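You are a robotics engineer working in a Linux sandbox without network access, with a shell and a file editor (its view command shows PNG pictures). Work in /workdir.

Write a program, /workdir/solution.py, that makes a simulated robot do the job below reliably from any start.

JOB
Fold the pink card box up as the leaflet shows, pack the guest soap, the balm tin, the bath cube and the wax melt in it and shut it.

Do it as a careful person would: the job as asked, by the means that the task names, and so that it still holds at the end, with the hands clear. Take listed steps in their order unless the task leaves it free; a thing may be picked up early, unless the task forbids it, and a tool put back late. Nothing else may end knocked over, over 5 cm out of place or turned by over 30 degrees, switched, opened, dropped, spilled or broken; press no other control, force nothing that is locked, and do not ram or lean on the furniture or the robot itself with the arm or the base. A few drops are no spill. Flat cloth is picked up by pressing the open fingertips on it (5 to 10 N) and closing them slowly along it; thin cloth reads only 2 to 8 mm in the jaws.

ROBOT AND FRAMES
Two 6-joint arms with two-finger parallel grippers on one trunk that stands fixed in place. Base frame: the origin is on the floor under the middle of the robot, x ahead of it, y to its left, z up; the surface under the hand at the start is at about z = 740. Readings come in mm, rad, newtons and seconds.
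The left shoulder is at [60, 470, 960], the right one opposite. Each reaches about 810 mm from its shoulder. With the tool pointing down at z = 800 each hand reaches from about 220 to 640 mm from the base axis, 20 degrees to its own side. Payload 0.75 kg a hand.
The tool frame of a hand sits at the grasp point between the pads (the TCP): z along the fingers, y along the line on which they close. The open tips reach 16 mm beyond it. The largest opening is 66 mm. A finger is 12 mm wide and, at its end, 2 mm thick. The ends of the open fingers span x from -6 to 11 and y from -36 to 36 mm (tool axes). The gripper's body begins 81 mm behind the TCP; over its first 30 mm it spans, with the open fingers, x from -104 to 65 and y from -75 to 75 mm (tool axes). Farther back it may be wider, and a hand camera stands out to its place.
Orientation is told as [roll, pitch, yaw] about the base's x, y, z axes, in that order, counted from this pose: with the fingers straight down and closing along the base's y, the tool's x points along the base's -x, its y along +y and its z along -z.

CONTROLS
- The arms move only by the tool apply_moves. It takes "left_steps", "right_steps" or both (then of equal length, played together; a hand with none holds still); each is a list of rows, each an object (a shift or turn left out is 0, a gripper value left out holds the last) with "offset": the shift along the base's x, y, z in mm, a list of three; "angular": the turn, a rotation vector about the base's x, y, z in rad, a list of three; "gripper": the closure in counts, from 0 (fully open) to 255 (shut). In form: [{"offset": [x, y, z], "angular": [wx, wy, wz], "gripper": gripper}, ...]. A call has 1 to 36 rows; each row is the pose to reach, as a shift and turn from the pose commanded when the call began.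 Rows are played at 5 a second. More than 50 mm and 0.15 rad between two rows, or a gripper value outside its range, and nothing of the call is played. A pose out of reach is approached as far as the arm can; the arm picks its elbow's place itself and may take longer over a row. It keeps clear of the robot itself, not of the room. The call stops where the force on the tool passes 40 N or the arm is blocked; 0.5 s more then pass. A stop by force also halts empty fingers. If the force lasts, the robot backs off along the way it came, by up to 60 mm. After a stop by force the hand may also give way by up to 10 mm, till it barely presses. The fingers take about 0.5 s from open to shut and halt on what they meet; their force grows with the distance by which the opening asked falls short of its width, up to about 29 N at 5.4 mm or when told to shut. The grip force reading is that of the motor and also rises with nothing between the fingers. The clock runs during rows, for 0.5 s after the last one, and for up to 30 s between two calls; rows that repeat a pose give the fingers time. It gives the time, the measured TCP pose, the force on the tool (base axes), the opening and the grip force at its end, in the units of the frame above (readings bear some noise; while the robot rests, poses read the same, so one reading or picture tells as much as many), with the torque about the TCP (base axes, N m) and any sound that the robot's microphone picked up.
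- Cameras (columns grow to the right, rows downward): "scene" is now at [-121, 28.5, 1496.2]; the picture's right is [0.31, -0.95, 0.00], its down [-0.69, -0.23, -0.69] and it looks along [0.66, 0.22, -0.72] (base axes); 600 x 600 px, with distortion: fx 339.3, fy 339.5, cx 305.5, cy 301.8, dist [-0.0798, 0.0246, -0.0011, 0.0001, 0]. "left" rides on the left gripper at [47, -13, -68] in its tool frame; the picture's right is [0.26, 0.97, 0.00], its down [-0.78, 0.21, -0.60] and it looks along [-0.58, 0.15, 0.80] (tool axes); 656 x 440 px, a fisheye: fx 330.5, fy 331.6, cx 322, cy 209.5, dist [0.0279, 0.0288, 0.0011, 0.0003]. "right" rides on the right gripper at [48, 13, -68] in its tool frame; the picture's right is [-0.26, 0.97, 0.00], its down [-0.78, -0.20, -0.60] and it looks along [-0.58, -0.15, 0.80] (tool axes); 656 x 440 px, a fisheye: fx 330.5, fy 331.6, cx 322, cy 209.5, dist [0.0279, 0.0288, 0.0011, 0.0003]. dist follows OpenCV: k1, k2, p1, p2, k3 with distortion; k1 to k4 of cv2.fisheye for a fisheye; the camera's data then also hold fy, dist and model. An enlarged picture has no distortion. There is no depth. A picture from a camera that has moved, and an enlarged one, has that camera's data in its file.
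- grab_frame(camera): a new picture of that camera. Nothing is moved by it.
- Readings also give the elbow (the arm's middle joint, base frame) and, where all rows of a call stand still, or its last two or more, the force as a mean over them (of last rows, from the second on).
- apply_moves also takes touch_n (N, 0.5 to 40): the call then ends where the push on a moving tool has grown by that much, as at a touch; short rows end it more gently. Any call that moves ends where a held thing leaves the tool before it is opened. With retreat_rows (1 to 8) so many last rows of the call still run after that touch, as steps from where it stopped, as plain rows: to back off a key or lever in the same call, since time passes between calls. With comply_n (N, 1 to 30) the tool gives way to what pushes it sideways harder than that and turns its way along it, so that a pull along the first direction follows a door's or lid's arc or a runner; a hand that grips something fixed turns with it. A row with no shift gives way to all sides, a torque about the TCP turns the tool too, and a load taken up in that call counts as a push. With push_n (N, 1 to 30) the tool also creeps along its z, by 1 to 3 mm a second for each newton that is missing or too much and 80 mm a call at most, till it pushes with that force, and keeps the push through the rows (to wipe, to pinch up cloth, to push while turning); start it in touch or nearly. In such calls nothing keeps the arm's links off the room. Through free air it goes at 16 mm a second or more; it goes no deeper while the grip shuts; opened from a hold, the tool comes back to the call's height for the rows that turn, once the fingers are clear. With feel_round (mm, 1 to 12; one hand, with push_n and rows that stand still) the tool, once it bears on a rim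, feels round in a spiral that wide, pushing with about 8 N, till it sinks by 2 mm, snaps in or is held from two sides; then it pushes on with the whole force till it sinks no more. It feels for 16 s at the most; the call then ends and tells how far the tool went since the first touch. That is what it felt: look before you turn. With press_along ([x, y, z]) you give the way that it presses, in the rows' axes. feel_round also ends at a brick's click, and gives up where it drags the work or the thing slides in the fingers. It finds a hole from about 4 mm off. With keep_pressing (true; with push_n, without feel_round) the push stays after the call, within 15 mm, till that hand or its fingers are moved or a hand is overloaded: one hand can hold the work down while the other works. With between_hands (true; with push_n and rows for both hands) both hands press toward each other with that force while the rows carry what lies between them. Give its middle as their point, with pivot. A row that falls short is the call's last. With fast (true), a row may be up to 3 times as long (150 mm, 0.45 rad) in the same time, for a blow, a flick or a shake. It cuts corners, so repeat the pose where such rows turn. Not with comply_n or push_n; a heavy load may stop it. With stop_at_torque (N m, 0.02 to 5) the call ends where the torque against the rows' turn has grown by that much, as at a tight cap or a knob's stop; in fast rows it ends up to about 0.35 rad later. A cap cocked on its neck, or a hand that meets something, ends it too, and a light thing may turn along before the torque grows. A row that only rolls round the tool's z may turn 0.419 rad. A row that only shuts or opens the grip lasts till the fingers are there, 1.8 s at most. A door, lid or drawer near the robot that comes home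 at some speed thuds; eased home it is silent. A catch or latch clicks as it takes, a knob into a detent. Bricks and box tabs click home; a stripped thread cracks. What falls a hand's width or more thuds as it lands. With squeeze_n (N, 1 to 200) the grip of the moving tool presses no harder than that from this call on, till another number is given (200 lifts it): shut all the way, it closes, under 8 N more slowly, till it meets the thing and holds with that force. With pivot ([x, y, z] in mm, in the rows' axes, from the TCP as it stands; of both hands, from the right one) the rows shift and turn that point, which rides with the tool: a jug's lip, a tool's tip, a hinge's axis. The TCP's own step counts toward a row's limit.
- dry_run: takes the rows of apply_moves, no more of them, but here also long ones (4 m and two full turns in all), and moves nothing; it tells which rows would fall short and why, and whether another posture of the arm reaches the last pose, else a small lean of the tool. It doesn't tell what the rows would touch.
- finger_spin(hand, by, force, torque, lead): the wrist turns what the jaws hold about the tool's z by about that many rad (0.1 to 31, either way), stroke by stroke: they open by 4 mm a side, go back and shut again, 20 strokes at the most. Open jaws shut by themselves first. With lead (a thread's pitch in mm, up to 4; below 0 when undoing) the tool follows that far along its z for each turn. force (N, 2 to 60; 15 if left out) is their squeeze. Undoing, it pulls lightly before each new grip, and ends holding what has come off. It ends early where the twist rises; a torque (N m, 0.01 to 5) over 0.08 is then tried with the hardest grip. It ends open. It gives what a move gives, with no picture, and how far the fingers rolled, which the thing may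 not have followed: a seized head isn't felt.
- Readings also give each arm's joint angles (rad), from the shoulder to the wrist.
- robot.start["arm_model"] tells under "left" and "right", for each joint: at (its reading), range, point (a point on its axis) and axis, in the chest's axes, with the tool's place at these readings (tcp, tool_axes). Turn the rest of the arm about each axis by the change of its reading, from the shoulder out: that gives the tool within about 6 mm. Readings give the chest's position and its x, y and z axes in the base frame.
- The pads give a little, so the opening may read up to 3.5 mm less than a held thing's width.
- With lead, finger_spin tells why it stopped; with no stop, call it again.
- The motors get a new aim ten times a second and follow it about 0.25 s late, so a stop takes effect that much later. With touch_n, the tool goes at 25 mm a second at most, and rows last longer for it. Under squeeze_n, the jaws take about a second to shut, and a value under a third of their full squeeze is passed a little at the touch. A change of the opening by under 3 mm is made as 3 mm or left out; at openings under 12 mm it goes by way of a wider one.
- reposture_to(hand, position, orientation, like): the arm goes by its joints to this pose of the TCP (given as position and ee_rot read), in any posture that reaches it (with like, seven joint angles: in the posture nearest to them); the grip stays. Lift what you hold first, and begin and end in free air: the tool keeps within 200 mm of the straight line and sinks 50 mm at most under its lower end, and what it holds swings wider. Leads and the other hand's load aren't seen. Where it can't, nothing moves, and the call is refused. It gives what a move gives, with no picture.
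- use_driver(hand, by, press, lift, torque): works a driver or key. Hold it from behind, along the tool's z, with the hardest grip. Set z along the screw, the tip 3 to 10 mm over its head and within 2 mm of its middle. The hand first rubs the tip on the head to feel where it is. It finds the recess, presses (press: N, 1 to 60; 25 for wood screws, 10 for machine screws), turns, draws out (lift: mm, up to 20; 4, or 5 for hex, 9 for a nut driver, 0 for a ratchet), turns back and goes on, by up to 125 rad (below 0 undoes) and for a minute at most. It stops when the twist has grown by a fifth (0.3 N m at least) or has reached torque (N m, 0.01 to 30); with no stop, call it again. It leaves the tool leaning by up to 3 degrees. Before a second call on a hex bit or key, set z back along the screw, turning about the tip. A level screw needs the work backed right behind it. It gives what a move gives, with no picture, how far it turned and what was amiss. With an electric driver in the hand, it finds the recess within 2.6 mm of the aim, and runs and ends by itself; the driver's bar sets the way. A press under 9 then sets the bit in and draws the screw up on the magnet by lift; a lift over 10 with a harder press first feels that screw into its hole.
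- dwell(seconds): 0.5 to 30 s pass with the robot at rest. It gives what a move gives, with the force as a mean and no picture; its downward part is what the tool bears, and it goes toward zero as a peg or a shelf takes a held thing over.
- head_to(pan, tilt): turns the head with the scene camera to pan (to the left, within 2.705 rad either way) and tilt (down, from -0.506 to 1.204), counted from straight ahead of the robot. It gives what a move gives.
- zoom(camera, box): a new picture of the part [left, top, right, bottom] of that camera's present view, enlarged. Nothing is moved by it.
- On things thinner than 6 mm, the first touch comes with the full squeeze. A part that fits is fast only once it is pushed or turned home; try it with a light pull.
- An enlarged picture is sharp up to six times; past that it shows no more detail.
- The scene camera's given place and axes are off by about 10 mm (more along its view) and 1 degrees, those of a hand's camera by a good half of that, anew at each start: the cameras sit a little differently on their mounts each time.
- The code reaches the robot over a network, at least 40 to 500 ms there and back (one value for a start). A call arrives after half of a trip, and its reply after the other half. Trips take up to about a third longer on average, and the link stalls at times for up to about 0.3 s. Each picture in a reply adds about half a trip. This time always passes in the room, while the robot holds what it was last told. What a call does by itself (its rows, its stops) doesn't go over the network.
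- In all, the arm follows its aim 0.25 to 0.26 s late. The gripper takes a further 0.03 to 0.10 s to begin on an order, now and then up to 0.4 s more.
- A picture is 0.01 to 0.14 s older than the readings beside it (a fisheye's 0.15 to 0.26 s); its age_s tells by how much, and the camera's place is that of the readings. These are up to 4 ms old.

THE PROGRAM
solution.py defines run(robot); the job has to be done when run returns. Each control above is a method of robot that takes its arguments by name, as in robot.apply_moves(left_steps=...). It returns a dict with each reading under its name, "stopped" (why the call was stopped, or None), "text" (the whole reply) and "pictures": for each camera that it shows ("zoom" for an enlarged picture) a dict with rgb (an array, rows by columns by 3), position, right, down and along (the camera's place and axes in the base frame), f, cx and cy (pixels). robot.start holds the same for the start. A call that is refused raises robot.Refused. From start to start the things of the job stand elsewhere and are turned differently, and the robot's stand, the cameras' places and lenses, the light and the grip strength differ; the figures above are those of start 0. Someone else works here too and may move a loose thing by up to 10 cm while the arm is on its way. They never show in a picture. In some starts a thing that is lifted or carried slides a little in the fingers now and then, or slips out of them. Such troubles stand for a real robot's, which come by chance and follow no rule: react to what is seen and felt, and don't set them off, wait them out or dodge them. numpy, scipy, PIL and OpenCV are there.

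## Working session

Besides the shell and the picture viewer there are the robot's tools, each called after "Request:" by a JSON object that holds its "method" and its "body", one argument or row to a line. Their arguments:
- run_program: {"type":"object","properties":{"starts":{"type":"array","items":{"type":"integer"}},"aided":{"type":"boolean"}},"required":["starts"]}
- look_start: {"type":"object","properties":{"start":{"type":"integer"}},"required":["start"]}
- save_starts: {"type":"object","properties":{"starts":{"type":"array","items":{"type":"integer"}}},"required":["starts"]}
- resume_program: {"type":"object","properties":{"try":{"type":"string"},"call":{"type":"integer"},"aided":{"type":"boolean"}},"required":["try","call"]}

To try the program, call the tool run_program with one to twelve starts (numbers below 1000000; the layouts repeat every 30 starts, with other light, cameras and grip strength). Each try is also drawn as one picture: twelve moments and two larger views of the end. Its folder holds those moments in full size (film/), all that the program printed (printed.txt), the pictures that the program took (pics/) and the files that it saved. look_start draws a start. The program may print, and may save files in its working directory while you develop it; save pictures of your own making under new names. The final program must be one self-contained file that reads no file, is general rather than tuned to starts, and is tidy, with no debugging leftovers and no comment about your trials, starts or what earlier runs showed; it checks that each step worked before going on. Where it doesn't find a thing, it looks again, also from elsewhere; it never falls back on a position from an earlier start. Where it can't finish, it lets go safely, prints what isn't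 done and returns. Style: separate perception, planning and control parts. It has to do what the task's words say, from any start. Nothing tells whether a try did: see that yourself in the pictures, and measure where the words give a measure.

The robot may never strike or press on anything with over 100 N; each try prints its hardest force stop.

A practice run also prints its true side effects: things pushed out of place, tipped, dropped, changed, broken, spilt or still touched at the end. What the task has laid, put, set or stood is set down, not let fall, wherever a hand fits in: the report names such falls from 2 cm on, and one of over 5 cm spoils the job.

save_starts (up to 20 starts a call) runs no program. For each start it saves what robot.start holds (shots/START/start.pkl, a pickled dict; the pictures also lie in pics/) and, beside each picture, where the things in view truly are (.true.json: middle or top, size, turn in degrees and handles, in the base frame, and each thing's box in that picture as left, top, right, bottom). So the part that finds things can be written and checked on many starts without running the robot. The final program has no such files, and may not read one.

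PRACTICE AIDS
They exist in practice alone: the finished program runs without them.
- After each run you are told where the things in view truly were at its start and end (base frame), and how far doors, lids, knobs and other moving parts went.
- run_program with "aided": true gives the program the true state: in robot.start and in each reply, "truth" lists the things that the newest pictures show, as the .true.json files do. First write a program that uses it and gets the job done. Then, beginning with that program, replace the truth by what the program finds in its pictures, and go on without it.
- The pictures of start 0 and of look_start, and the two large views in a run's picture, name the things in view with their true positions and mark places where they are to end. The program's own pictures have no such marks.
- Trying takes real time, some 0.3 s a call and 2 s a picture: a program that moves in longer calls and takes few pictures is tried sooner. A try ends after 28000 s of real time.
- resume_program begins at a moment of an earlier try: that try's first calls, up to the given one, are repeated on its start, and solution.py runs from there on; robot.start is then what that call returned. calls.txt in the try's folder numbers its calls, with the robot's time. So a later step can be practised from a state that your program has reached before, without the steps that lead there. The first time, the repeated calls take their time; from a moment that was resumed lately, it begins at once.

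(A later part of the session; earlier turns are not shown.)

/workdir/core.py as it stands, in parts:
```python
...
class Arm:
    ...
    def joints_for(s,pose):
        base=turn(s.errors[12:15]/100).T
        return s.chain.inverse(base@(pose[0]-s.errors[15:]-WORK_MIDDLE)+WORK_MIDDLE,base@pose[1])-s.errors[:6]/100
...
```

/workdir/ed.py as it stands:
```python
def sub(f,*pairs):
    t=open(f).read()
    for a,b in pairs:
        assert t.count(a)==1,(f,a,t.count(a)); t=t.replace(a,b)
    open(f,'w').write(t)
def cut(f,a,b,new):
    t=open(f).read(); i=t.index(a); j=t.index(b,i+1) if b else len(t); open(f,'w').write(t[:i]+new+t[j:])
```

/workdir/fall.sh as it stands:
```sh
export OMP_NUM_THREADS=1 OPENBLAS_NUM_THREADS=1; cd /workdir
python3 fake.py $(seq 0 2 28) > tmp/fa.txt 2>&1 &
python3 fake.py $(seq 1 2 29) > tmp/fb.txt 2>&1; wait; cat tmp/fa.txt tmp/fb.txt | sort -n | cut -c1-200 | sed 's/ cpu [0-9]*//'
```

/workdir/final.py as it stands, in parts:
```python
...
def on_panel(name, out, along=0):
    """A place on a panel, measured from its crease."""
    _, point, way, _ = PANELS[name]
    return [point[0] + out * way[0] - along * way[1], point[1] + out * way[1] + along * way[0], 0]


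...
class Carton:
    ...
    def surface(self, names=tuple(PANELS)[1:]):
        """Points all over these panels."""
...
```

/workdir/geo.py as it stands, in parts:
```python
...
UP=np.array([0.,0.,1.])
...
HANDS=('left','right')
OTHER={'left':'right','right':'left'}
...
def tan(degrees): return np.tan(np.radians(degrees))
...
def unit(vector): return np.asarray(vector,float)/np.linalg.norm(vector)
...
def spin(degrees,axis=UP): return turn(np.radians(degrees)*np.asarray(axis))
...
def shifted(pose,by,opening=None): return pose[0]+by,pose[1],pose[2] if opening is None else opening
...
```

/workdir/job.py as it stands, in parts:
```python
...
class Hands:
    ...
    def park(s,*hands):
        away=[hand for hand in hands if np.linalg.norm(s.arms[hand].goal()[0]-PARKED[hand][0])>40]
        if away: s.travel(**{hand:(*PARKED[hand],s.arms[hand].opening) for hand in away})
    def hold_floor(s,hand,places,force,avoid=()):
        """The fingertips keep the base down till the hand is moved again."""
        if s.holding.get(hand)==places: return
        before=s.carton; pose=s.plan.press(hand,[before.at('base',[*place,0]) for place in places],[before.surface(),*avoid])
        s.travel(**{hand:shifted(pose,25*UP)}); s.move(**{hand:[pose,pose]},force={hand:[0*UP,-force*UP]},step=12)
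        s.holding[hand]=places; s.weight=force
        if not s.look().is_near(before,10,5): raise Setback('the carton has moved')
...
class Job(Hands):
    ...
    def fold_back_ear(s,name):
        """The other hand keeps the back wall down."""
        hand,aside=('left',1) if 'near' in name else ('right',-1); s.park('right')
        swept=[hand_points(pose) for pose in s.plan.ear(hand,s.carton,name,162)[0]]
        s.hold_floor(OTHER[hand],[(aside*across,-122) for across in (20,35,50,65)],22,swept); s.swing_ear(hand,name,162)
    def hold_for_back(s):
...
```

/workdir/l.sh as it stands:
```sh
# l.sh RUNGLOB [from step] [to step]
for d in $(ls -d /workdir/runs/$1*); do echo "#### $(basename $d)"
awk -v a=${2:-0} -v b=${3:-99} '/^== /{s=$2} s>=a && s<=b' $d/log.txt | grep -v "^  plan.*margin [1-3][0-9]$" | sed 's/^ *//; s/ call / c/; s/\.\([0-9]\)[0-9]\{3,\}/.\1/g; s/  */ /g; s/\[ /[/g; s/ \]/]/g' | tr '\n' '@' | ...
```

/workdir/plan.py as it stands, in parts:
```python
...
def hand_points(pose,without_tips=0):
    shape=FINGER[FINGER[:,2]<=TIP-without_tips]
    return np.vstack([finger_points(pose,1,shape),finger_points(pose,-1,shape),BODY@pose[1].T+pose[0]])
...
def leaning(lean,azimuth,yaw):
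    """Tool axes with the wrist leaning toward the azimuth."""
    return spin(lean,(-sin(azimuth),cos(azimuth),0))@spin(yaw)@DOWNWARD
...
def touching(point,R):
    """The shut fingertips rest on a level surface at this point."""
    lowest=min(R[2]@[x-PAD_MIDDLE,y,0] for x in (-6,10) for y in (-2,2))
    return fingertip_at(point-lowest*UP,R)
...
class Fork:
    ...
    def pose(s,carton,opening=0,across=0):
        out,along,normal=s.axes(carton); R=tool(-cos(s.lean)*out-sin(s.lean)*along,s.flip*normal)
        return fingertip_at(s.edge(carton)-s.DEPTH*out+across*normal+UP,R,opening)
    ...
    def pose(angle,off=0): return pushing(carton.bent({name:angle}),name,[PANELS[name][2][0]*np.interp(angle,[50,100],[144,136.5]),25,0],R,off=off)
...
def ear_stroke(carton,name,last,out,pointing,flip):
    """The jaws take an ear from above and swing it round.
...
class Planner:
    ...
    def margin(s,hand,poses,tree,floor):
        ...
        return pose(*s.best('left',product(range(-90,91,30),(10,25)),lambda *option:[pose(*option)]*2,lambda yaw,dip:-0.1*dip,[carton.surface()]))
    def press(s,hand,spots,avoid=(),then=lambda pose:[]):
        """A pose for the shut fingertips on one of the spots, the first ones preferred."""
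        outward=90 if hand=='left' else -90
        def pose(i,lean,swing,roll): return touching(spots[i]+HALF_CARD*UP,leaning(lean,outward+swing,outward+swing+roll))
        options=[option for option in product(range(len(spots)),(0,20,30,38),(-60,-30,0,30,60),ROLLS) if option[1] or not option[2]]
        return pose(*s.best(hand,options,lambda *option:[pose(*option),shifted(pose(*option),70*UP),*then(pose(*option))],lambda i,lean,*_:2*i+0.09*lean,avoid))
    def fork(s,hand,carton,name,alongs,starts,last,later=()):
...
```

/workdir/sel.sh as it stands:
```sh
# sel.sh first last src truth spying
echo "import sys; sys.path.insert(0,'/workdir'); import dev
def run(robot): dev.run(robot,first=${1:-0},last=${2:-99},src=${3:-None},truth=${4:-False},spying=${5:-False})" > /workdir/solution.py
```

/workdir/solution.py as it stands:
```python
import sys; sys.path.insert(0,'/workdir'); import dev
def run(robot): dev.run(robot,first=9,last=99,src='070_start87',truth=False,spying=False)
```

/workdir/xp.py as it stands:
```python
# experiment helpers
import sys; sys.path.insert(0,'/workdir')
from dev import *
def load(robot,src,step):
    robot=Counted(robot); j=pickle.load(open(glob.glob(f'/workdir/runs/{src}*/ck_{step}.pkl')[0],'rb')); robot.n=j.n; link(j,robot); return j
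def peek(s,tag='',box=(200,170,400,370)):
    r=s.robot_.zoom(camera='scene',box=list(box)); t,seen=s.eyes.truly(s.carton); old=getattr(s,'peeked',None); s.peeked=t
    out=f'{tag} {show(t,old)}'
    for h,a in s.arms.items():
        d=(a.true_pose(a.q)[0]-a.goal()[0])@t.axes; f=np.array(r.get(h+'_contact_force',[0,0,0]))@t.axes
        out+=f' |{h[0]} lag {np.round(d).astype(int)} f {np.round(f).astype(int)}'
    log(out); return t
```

```bash
cd /workdir && awk '/^== /{s=$2} s>=10 && s<=13' tmp/f27/log.txt | cut -c1-150; grep -n "plan" tmp/f27/log.txt | sed -n 3,6p; M=12 bash fall.sh
```

```text
== 10 call 96 t 259.4
  plan left (0, -1) margin 30
    grip left 8.5 lag 8.6
== 11 call 102 t 275.4
  plan left (45, 10, 0, 1) margin 30
  plan right (3, 38, 30, 90) margin 10
  plan left (45, 10, 0, 1) margin 30
    grip left 8.5 lag 7.6
== 12 call 112 t 305.8
  plan right (45, 30, 80, 1) margin 25
  plan left (3, 20, 60, 90) margin 20
  plan right (45, 10, 80, 1) margin 30
    grip right 2 lag 7.1
== 13 call 122 t 335.2
5:  plan left (0, 0, 0, 0) margin 30
6:  plan right (0, 0, 0, 0) margin 30
8:  plan left (2, 38, 30, 90) margin 30
10:  plan right (0, 0, 0, 0) margin 30
0 T 576.4 11r:10 | 16r:8 | 19l:11
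1 T 572.8 9l:9 | 11r:10 | 16r:8 | 19l:7
2 T 553.6 11r:10 | 16r:8 | 19l:4 | 19l:11
3 T 574.4 9l:9 | 11r:10 | 16r:8 | 19l:11
4 T 573.0 9l:9 | 11r:10 | 16r:8 | 19l:11
5 T 562.8 9l:11 | 11r:10 | 16r:8 | 19l:11
6 T 571.6 9l:11 | 11r:10 | 16r:8 | 19l:11
7 T 570.8 9l:9 | 11r:10 | 16r:8 | 19l:11
8 T 3.6 1:left no room | 1:UNFINISHED moving the carton into reach
9 T 579.0 11r:10 | 16r:8 | 19l:11
10 T 573.8 9l:11 | 11r:10 | 16r:8 | 19l:11
11 T 554.4 9l:9 | 11r:10 | 16r:8 | 19l:11
12 T 552.6 6l:5 | 9l:9 | 11r:10 | 16r:8 | 19l:4
13 T 563.0 9l:11 | 11r:10 | 16r:8 | 19l:11
14 T 550.0 9l:9 | 11r:10 | 16r:8 | 19l:11
15 T 573.8 9l:9 | 11r:10 | 16r:8 | 19l:5
16 T 568.0 9l:9 | 11r:10 | 16r:8 | 19l:11
17 T 575.0 9l:9 | 11r:10 | 16r:8 | 19l:11
18 T 556.0 11r:10 | 16r:8 | 19l:11
19 T 572.2 11r:10 | 16r:8 | 19l:11
20 T 556.6 9l:8 | 11r:10 | 16r:8 | 19l:11
21 T 580.0 11r:10 | 16r:8 | 19l:11
22 T 576.0 9l:11 | 11r:10 | 16r:8 | 19l:11
23 T 574.6 9l:9 | 11r:10 | 16r:8 | 19l:11
24 T 577.4 11r:10 | 16r:8 | 19l:11
25 T 561.2 9l:9 | 11r:10 | 16r:8 | 19l:11
26 T 569.8 11r:10 | 16r:8 | 19l:11
27 T 574.2 11r:10 | 16r:8 | 19l:11
28 T 563.2 9l:11 | 11r:10 | 16r:8 | 19l:11
29 T 560.0 9l:10 | 11r:10 | 16r:8 | 19l:11
```

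```bash
cd /workdir && cat > tmp/e.py <<'E'
import sys; sys.path.insert(0,'/workdir')
from xp import *
import geo,plan; plan.log=lambda *a:print(*a)
for step,name,hand,aside in ((11,'near back ear','left',1),(12,'far back ear','right',-1)):
  j=pickle.load(open(f'/workdir/tmp/f27/ck_{step}.pkl','rb')); c=j.carton
  for h in HANDS: j.arms[h].aim=j.arms[h].joints_for((*PARKED[h],0))
  o=OTHER[hand]; arm=j.arms[o]; outward=90 if o=='left' else -90
  away=unit((c.at(name,on_panel(name,0))-j.arms[hand].chain.shoulder)*[1,1,0]); res=[]
  ears=[]
  for opt in product((45,),(0,10,20,30),range(-120,121,40),FLIPS):
    path=ear_stroke(c,name,162,opt[0],tan(opt[1])*spin(opt[2])@away-UP,opt[3])[0]
    m=j.plan.margin(hand,path[::2],cKDTree(j.plan.obstacles),0)
    if m>12 and (opt[1] or not opt[2]): ears.append((opt,m,cKDTree(np.vstack([hand_points(p) for p in path]))))
  for x,y in ((0,-122),(20,-122),(35,-122),(50,-122),(20,-140),(35,-140)):
    res=[]
    for lean,swing,roll in product((20,30,38),(-60,-30,0,30,60,90),ROLLS):
      p=touching(c.at('base',[aside*x,y,0])+HALF_CARD*UP,leaning(lean,outward+swing,outward+swing+roll))
      m=j.plan.margin(o,[p,shifted(p,70*UP)],cKDTree(j.plan.obstacles),0)
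      if m>5:
        P=hand_points(p)
        for opt,me,t in ears: res.append((round(t.query(P)[0].min()),round(m),(lean,swing,roll),opt,round(me)))
    res.sort(reverse=True); print(name,x,y,res[0],[r for r in res if r[3][1]<=10][0])
E
cd tmp && python3 e.py
```

```text
near back ear 0 -122 (26, 30, (38, 30, 0), (45, 30, 0, 1), 30) (21, 30, (38, 60, 0), (45, 10, 40, 1), 24)
near back ear 20 -122 (41, 30, (38, 60, 0), (45, 20, 40, 1), 25) (34, 30, (38, 60, 0), (45, 10, 40, 1), 24)
near back ear 35 -122 (52, 30, (38, 60, 0), (45, 20, 40, 1), 25) (37, 30, (38, 60, 0), (45, 10, 40, 1), 24)
near back ear 50 -122 (65, 30, (38, 60, 0), (45, 20, 40, 1), 25) (43, 30, (38, 60, 0), (45, 10, 40, 1), 24)
near back ear 20 -140 (47, 30, (38, 30, 0), (45, 30, 0, 1), 30) (35, 30, (38, 60, 0), (45, 10, 0, 1), 30)
near back ear 35 -140 (57, 30, (38, 30, 0), (45, 30, 0, 1), 30) (38, 30, (38, 60, 0), (45, 10, 40, 1), 24)
far back ear 0 -122 (25, 13, (38, 60, 0), (45, 30, 120, 1), 12) (12, 13, (38, 60, 0), (45, 10, 120, 1), 30)
far back ear 20 -122 (34, 14, (38, 30, 0), (45, 30, 120, 1), 12) (22, 14, (38, 30, 0), (45, 10, 120, 1), 30)
far back ear 35 -122 (47, 11, (38, 30, 0), (45, 30, 120, 1), 12) (35, 11, (38, 30, 0), (45, 10, 120, 1), 30)
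far back ear 50 -122 (60, 7, (38, 30, 0), (45, 30, 120, 1), 12) (53, 7, (38, 90, 90), (45, 10, 120, 1), 30)
far back ear 20 -140 (37, 21, (38, 30, 0), (45, 30, 120, 1), 12) (27, 21, (38, 30, 0), (45, 10, 120, 1), 30)
far back ear 35 -140 (50, 18, (38, 30, 0), (45, 30, 120, 1), 12) (39, 18, (38, 30, 0), (45, 10, 120, 1), 30)
```

```bash
cd /workdir && python3 - <<'E'
from ed import *
sub('job.py',("else ('right',-1); s.park('right')","else ('right',-1); s.park(*HANDS)"),("for across in (20,35,50,65)]","for across in (20,35,50)]"))
E
python3 fake.py 27 14 2;  awk '/^== /{s=$2} s>=11 && s<=12' tmp/f27/log.txt tmp/f14/log.txt | grep plan; bash sel.sh 11 99 "'072_start87'" False False
```

```text
27 T 577.0 cpu 6 11r:-2
14 T 552.8 cpu 7 11r:-2
2 T 556.2 cpu 6 11r:-2 | 19l:4
  plan left (45, 10, 0, 1) margin 30
  plan right (0, 30, 30, 270) margin -2
  plan left (45, 10, 40, 1) margin 14
  plan right (45, 0, 0, 1) margin 28
  plan left (2, 38, 60, 180) margin 13
  plan right (45, 0, 0, 1) margin 28
  plan left (45, 10, 0, 1) margin 30
  plan right (0, 30, 30, 270) margin -2
  plan left (45, 10, 40, 1) margin 14
  plan right (45, 0, 0, 1) margin 28
  plan left (2, 38, 60, 180) margin 13
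  plan right (45, 0, 0, 1) margin 28
```

```bash
cd /workdir && for n in 27 14; do grep "plan\|==" tmp/f$n/log.txt | sed 's/ call.*//' > tmp/p$n.txt; done; python3 - <<'E'
from ed import *
sub('plan.py',("[pose(*option),shifted(pose(*option),70*UP),*then(pose(*option))]","[pose(*option),shifted(pose(*option),30*UP),*then(pose(*option))]"))
E
python3 fake.py 27 14; for n in 27 14; do grep "plan\|==" tmp/f$n/log.txt | sed 's/ call.*//' | diff tmp/p$n.txt - ; done
```

```text
27 T 577.8 cpu 6 
14 T 549.0 cpu 6 
14c14
<   plan right (0, 20, 30, 0) margin 26
---
>   plan right (1, 30, 30, 90) margin 28
17c17
<   plan left (10, 90, 0) margin 30
---
>   plan left (20, 90, 30) margin 30
21c21
<   plan left (45, 0, 0, -1) margin 30
---
>   plan left (45, 10, 0, -1) margin 30
32,33c32,33
<   plan right (0, 30, 30, 270) margin -2
<   plan left (45, 10, 40, 1) margin 14
---
>   plan right (2, 38, 30, 0) margin 9
>   plan left (45, 10, 0, 1) margin 30
40c40
<   plan left (1, 20, 0, 0) margin 24
---
>   plan left (1, 20, 0, 0) margin 25
30,31c30,31
<   plan right (0, 30, 30, 270) margin -2
<   plan left (45, 10, 40, 1) margin 14
---
>   plan right (2, 38, 30, 0) margin 9
>   plan left (45, 10, 0, 1) margin 30
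38c38
<   plan left (1, 20, 0, 0) margin 24
---
>   plan left (1, 20, 0, 0) margin 25
```

```bash
cd /workdir && python3 - <<'E'
from ed import *
sub('plan.py',("[pose(*option),shifted(pose(*option),30*UP),*then(pose(*option))]","[pose(*option),shifted(pose(*option),headroom*UP),*then(pose(*option))]"),
("def press(s,hand,spots,avoid=(),then=lambda pose:[]):","def press(s,hand,spots,avoid=(),headroom=70,then=lambda pose:[]):"))
sub('job.py',("def hold_floor(s,hand,places,force,avoid=()):","def hold_floor(s,hand,places,force,avoid=(),headroom=70):"),("[before.surface(),*avoid])","[before.surface(),*avoid],headroom)"),("22,swept); s.swing_ear","22,swept,headroom=0); s.swing_ear"))
E
python3 fake.py 27 14; for n in 27 14; do grep "plan\|==" tmp/f$n/log.txt | sed 's/ call.*//' | diff tmp/p$n.txt - ; done
```

```text
27 T 573.2 cpu 6 
14 T 549.0 cpu 6 
32,33c32,33
<   plan right (0, 30, 30, 270) margin -2
<   plan left (45, 10, 40, 1) margin 14
---
>   plan right (0, 30, 60, 0) margin 18
>   plan left (45, 20, 0, 1) margin 28
30,31c30,31
<   plan right (0, 30, 30, 270) margin -2
<   plan left (45, 10, 40, 1) margin 14
---
>   plan right (0, 30, 60, 0) margin 18
>   plan left (45, 20, 0, 1) margin 28
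```

Request:
{"method": "resume_program", "body": {
  "try": "072_start87",
  "call": 216,
  "aided": true
}}

```text
start 87: the program ran to its end; ended at 878 s after 188 calls; force stops 0; side effects: none; picture: runs/073_start87/film.png
truly, at the start (base frame, mm): pink card box middle [432.0, -16.0, 741.0], turned -171.0 degrees; guest soap middle [401.0, 275.0, 757.0], turned -85.0 degrees; pink card box inside top [433.0, -18.0, 743.0], turned -171.0 degrees; balm tin middle [469.0, 254.0, 755.0], turned -89.0 degrees; bath cube middle [535.0, 286.0, 758.0], turned -96.0 degrees; wax melt middle [603.0, 268.0, 755.0], turned -83.0 degrees; pink card box right side middle [312.0, -36.0, 741.0], turned to -0.0 degrees (shut 90.0, open 0.0); pink card box right front ear middle [295.0, 71.0, 741.0], turned to -0.0 degrees (shut 90.0, open 0.0); pink card box right back ear middle [329.0, -141.0, 741.0], turned to 0.0 degrees (shut 90.0, open 0.0); pink card box inner wall middle [407.0, 146.0, 741.0], turned to -0.0 degrees (shut 90.0, open 0.0); pink card box front wall middle [416.0, 89.0, 741.0], turned to -0.0 degrees (shut 90.0, open 0.0); pink card box back wall middle [449.0, -122.0, 741.0], turned to -0.0 degrees (shut 90.0, open 0.0); pink card box wall top middle [411.0, 118.0, 741.0], turned to -0.0 degrees (shut 90.0, open 0.0); treat tray middle [501.0, 261.0, 745.0], turned -89.0 degrees; pink card box right lid wing middle [355.0, -244.0, 741.0], turned to 0.0 degrees (shut 90.0, open 0.0); pink card box lid middle [465.0, -223.0, 741.0], turned to 0.0 degrees (shut 90.0, open 0.0)
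truly, at the end (base frame, mm): pink card box middle [410.0, -1.0, 741.0], turned 158.0 degrees; balm tin middle [435.0, -44.0, 752.0], turned -111.0 degrees; wax melt middle [382.0, 36.0, 752.0], turned -112.0 degrees; treat tray middle [501.0, 261.0, 745.0], turned -89.0 degrees; purple t-shirt middle [675.0, 494.0, 780.0], its own corners (two of the hem, then the upper outer ends) [[671.0, 414.0, 746.0], [652.0, 489.0, 745.0], [773.0, 510.0, 745.0], [602.0, 433.0, 747.0]], the middle of its top edge [727.0, 584.0, 745.0], 17% lying open; blue jeans middle [681.0, -565.0, 780.0], its own corners (two of the hem, then the upper outer ends) [[550.0, -588.0, 785.0], [656.0, -664.0, 769.0], [760.0, -664.0, 746.0], [707.0, -566.0, 750.0]], the middle of its top edge [765.0, -579.0, 745.0], 22% lying open; pink card box wall top middle [440.0, 72.0, 793.0], turned to 78.3 degrees (shut 90.0, open 0.0); orders basket middle [685.0, -565.0, 782.0], turned 0.0 degrees; pink card box left back ear middle [444.0, -99.0, 767.0], turned to 89.7 degrees (shut 90.0, open 0.0); returns basket middle [685.0, 485.0, 782.0], turned 0.0 degrees; pink card box front wall middle [441.0, 75.0, 767.0], turned to 89.6 degrees (shut 90.0, open 0.0); pink card box back wall middle [380.0, -78.0, 767.0], turned to 87.6 degrees (shut 90.0, open 0.0); pink card box inner wall middle [438.0, 68.0, 769.0], turned to 100.7 degrees (shut 90.0, open 0.0); pink card box lid flap middle [437.0, 64.0, 770.0], turned to 86.8 degrees (shut 90.0, open 0.0); pink card box right side middle [321.0, 35.0, 767.0], turned to 89.3 degrees (shut 90.0, open 0.0); pink card box right lid wing middle [323.0, 30.0, 772.0], turned to 87.9 degrees (shut 90.0, open 0.0)
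truly, parts that move: pink card box right side turns from 90 (shut) to 0 (open) degrees: -0 at the start, -0 to 89.6 on the way, 89.3 at the end; pink card box right front ear turns from 90 (shut) to 0 (open) degrees: -0 at the start, -0 to 97.7 on the way, 89.6 at the end; pink card box right back ear turns from 90 (shut) to 0 (open) degrees: 0 at the start, -35.4 to 153.9 on the way, 89.7 at the end; pink card box inner wall turns from 90 (shut) to 0 (open) degrees: -0 at the start, -0 to 110.9 on the way, 100.7 at the end; pink card box front wall turns from 90 (shut) to 0 (open) degrees: -0 at the start, -0 to 90.8 on the way, 89.6 at the end; pink card box back wall turns from 90 (shut) to 0 (open) degrees: -0 at the start, -0.4 to 90.5 on the way, 87.6 at the end; pink card box wall top turns from 90 (shut) to 0 (open) degrees: -0 at the start, -0 to 91.7 on the way, 78.3 at the end; pink card box right lid wing turns from 90 (shut) to 0 (open) degrees: 0 at the start, 0 to 124.8 on the way, 87.9 at the end
```

```bash
cd /workdir && bash l.sh 073 | cut -c1-1500; python3 lk.py 073 4 400
```

```text
#### 073_start87
== 11 c222 t 0 ; text: right hand out of reach, approached as far as the arm can: row 5 (row 5: joint 2 at its end (1 is at the shoulder); short by 11.0 mm and 0.017 rad) ; !! SETBACK a pose was out of reach ; 233 (475,23,25.2) L=20  ; grip left 0.0 lag 66.4 ; !! SETBACK the jaws missed the card ; 240 (475,23,25.1)  ; grip left 8.5 lag 48.4 ; 247 (446,-16,0.7) L=17  ; grip left 0.0 lag 46.5 ; !! SETBACK the jaws missed the card ; 254 (452,-27,0.7)  ; grip left 6.5 lag 39.0 ; text: stopped in row 5 (left hand): the held thing left the tool; the commanded pose is now the measured one ; !! SETBACK stopped in row 5 (left hand): the held thing left the tool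; the commanded pose is now the measured one ; 262 (455,-19,-0.2) L=12  ; grip left 8.2 lag 1.3 ; 267 (414,-1,-21.1)  ; 271 (416,-1,-21.3) ERR d(2.1,-0.3,-0.1)  ; grip left 2.0 lag 1.6 ; 277 (413,0,-20.7) nbe=81 
== 12 c277 t 594.4 ; 283 (414,-2,-20.8)  ; grip right 1.7 lag 2.0 ; 289 (414,-2,-21.2) fbe=84 fbe~ ; 291 (414,-2,-21.2) 
== 13 c291 t 627.6
== 14 c291 t 627.6 ; 296 (413,1,-21.8)  ; grip right 1.7 lag 1.4 ; 303 (413,-1,-22.3) B=25 L=19 P=2 
== 15 c303 t 649.3 ; grip right 1.7 lag 0.9 ; 309 (413,-2,-22.2) fw=56 
== 16 c309 t 664.3 ; grip right 2.0 lag 1.5 ; 316 (413,-2,-21.9) B=4 L=5 nw=81 
== 17 c316 t 686.6 ; grip right 1.7 lag 2.5 ; 322 (413,-2,-21.9) fw=87 
== 18 c322 t 703.3 ; grip right 2.0 lag 3.7 ; 330 (411,-4,-22.4) B=24 L=12 P=43 
== 19 c330 t 719.9 ; 333 (409,-0,-22.3)  ; treat guest soap [397.8 276.8 768.] 96.0 1.51 ; treat balm tin [466.8 257.3 765.] 0.0 1.63 ; treat bath cube [531.3 288.8 770.] 88.0 1.51 ; treat wax melt [600.3 270.8 764.] 100.0 1.40 ; treat guest soap [399.8 280.3 768.] 96.0 1.55 ; held guest soap 39.4 ; put 39.4 2.0 ; treat balm tin [468.8 257.8 765.] 0.0 1.57 ; held balm tin 40.8 ; put 40.8 2.8 ; treat bath cube [533.3 292.3 770.] 88.0 1.62 ; held bath cube 37.4 ; put 37.4 3.2 ; treat wax melt [600.8 275.8 764.] 100.0 1.42 ; held wax melt 35.4 ; text: stopped in row 6 (left hand): the held thing left the tool; the commanded pose is now the measured one ; !! SETBACK stopped in row 6 (left hand): the held thing left the tool; the commanded pose is now the measured one ; 376 (409,-0,-22.3)  ; 377 (409,-0,-22.3)  ; treat guest soap [354.3 -18.8 768.] 68.0 1.45 ; treat balm tin [430.8 -41.3 765.] 0.0 1.65 ; treat bath cube [448.8 6.7 770.] 68.0 1.50 ; treat wax melt [534.3 171.7 764.] 88.0 1.43 ; treat wax melt [541.8 176.7 764.] 80.0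 1.31 ; held wax melt 35.4 ; put 35.4 2.3 ; 389 (409,-0,-22.3)  ; treat guest soap [354.3 -20.3 768.] 72.0 1.37 ; treat balm tin [430.8 -41.3 765.] 0.0 1.65 ; treat bath cube [448.8 6.7 770.] 68.0 1.49 ; treat wax melt [376.8 36.7 764.] 64.0 1.33
== 20 c390 t 838.8 ; 395 (410,-0,-22.2) B=91 L=62 nbe=86  ; 410 (410,3,-21.6) B=87 L=94 P=88 
== 21 c410 t 877.6Traceback (most recent call last):
    fp.seek(0)
    ^^^^^^^
AttributeError: 'NoneType' object has no attribute 'seek'

During handling of the above exception, another exception occurred:

Traceback (most recent call last):
  File "/workdir/lk.py", line 34, in <module>
    sheet([(L,[]) for L in Ls if not ns or L['n'] in ns],int(sys.argv[2]),int(sys.argv[3]))
    ~~~~~^^^^^^^^^^^^^^^^^^^^^^^^^^^^^^^^^^^^^^^^^^^^^^^^^^^^^^^^^^^^^^^^^^^^^^^^^^^^^^^^^^
  File "/workdir/lk.py", line 28, in sheet
    v=view_of(L); im=cv2.resize(v.picture['rgb'],(S,S),interpolation=cv2.INTER_AREA)
  File "/workdir/lk.py", line 16, in view_of
    P={**L['picture'],'rgb':np.array(Image.open(L['file']).convert('RGB'))}; k=1100/P['f']
                                     ~~~~~~~~~~^^^^^^^^^^^
AttributeError: 'NoneType' object has no attribute 'read'
```

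View /workdir/tmp/a.png

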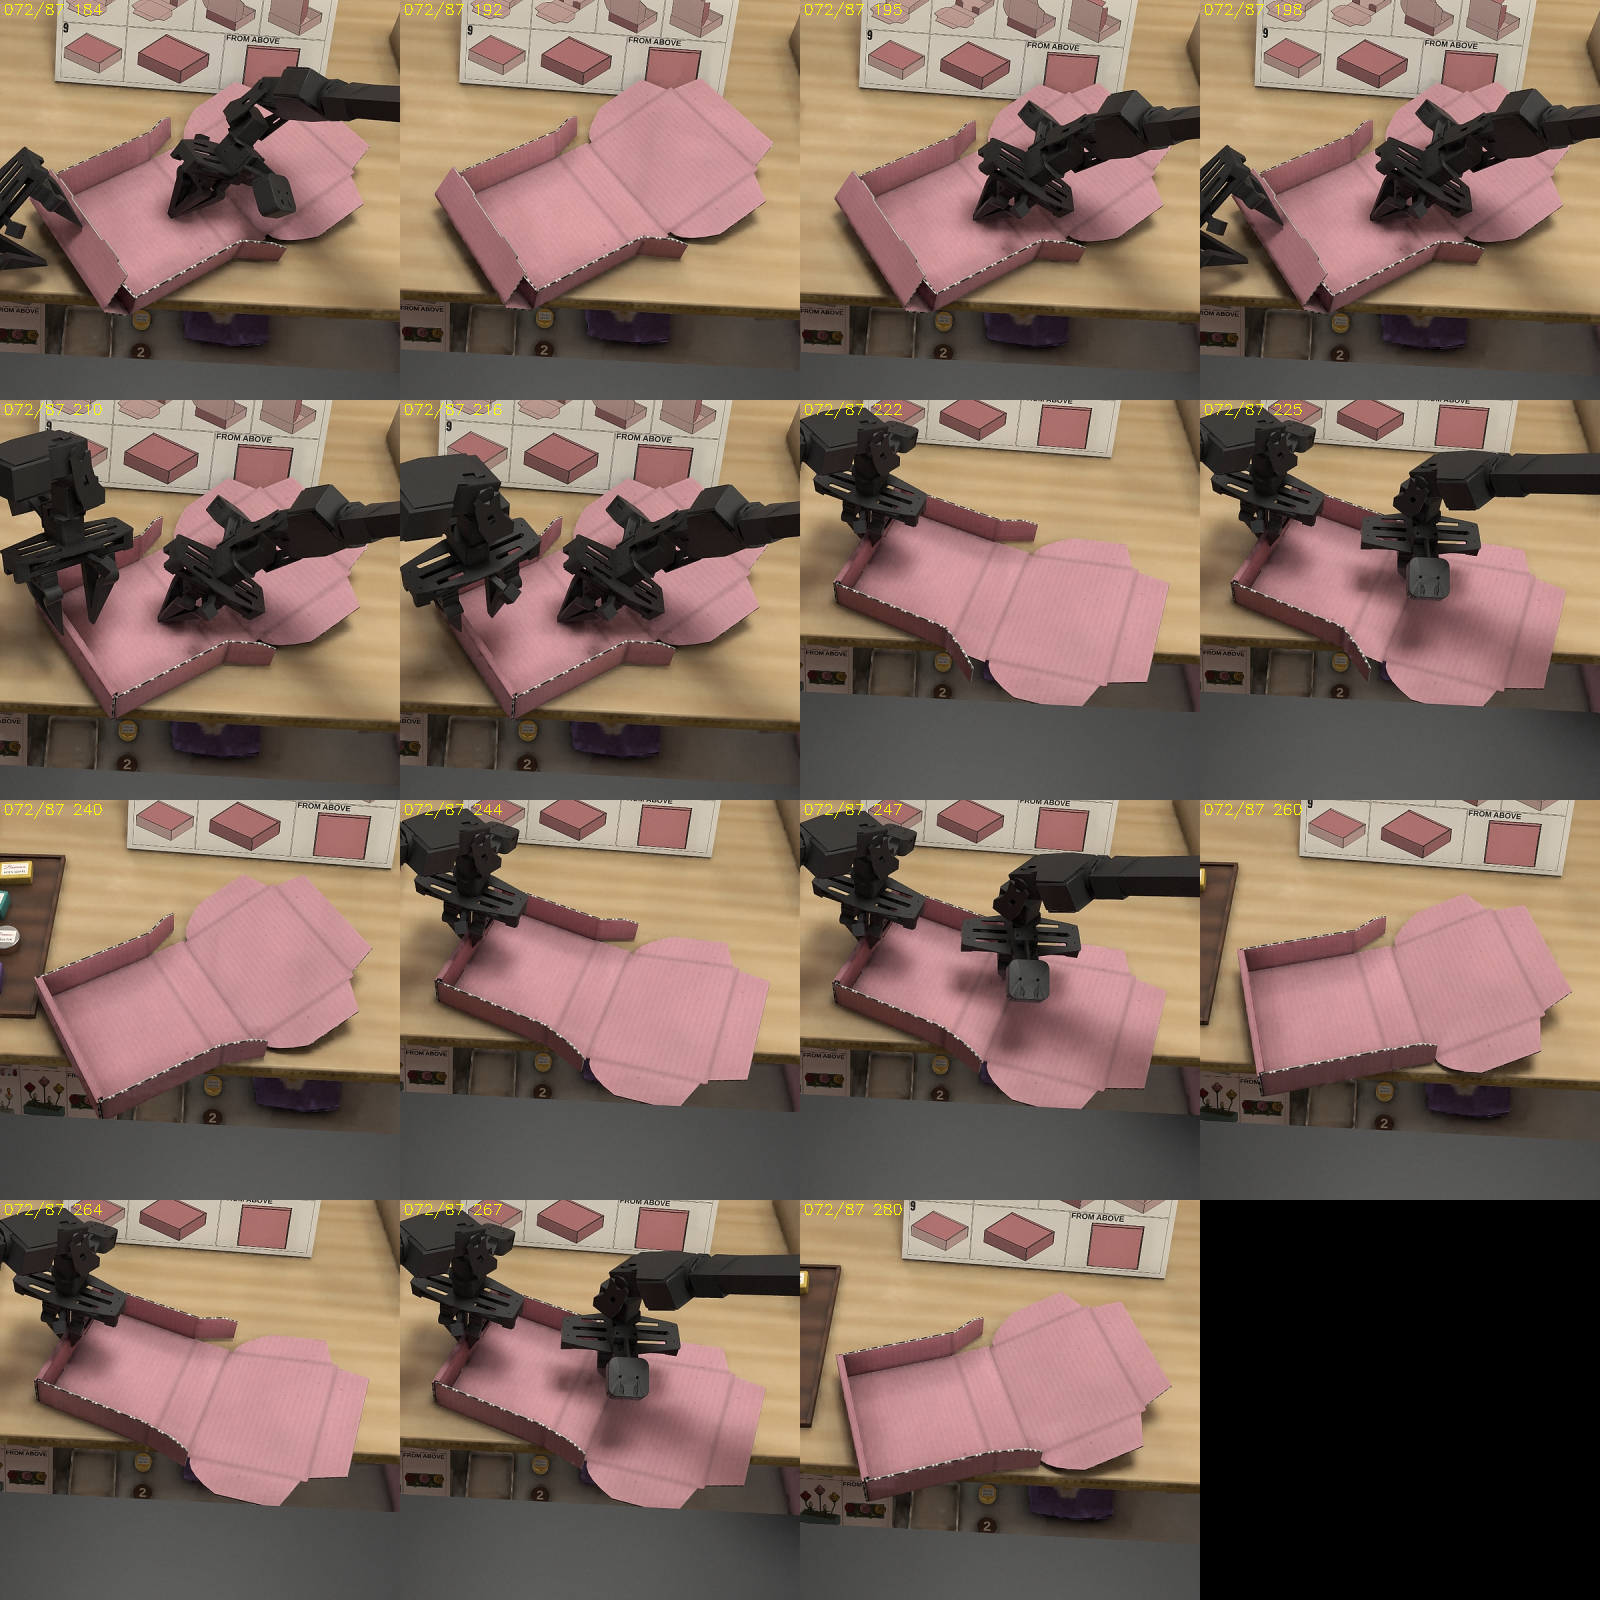

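```bash
cd /workdir && bash sel.sh 0 99 None False False
M=4 bash fall.sh | grep -v "T [0-9.]* *$"
```

```text
8 T 3.6 1:left no room | 1:UNFINISHED moving the carton into reach
```

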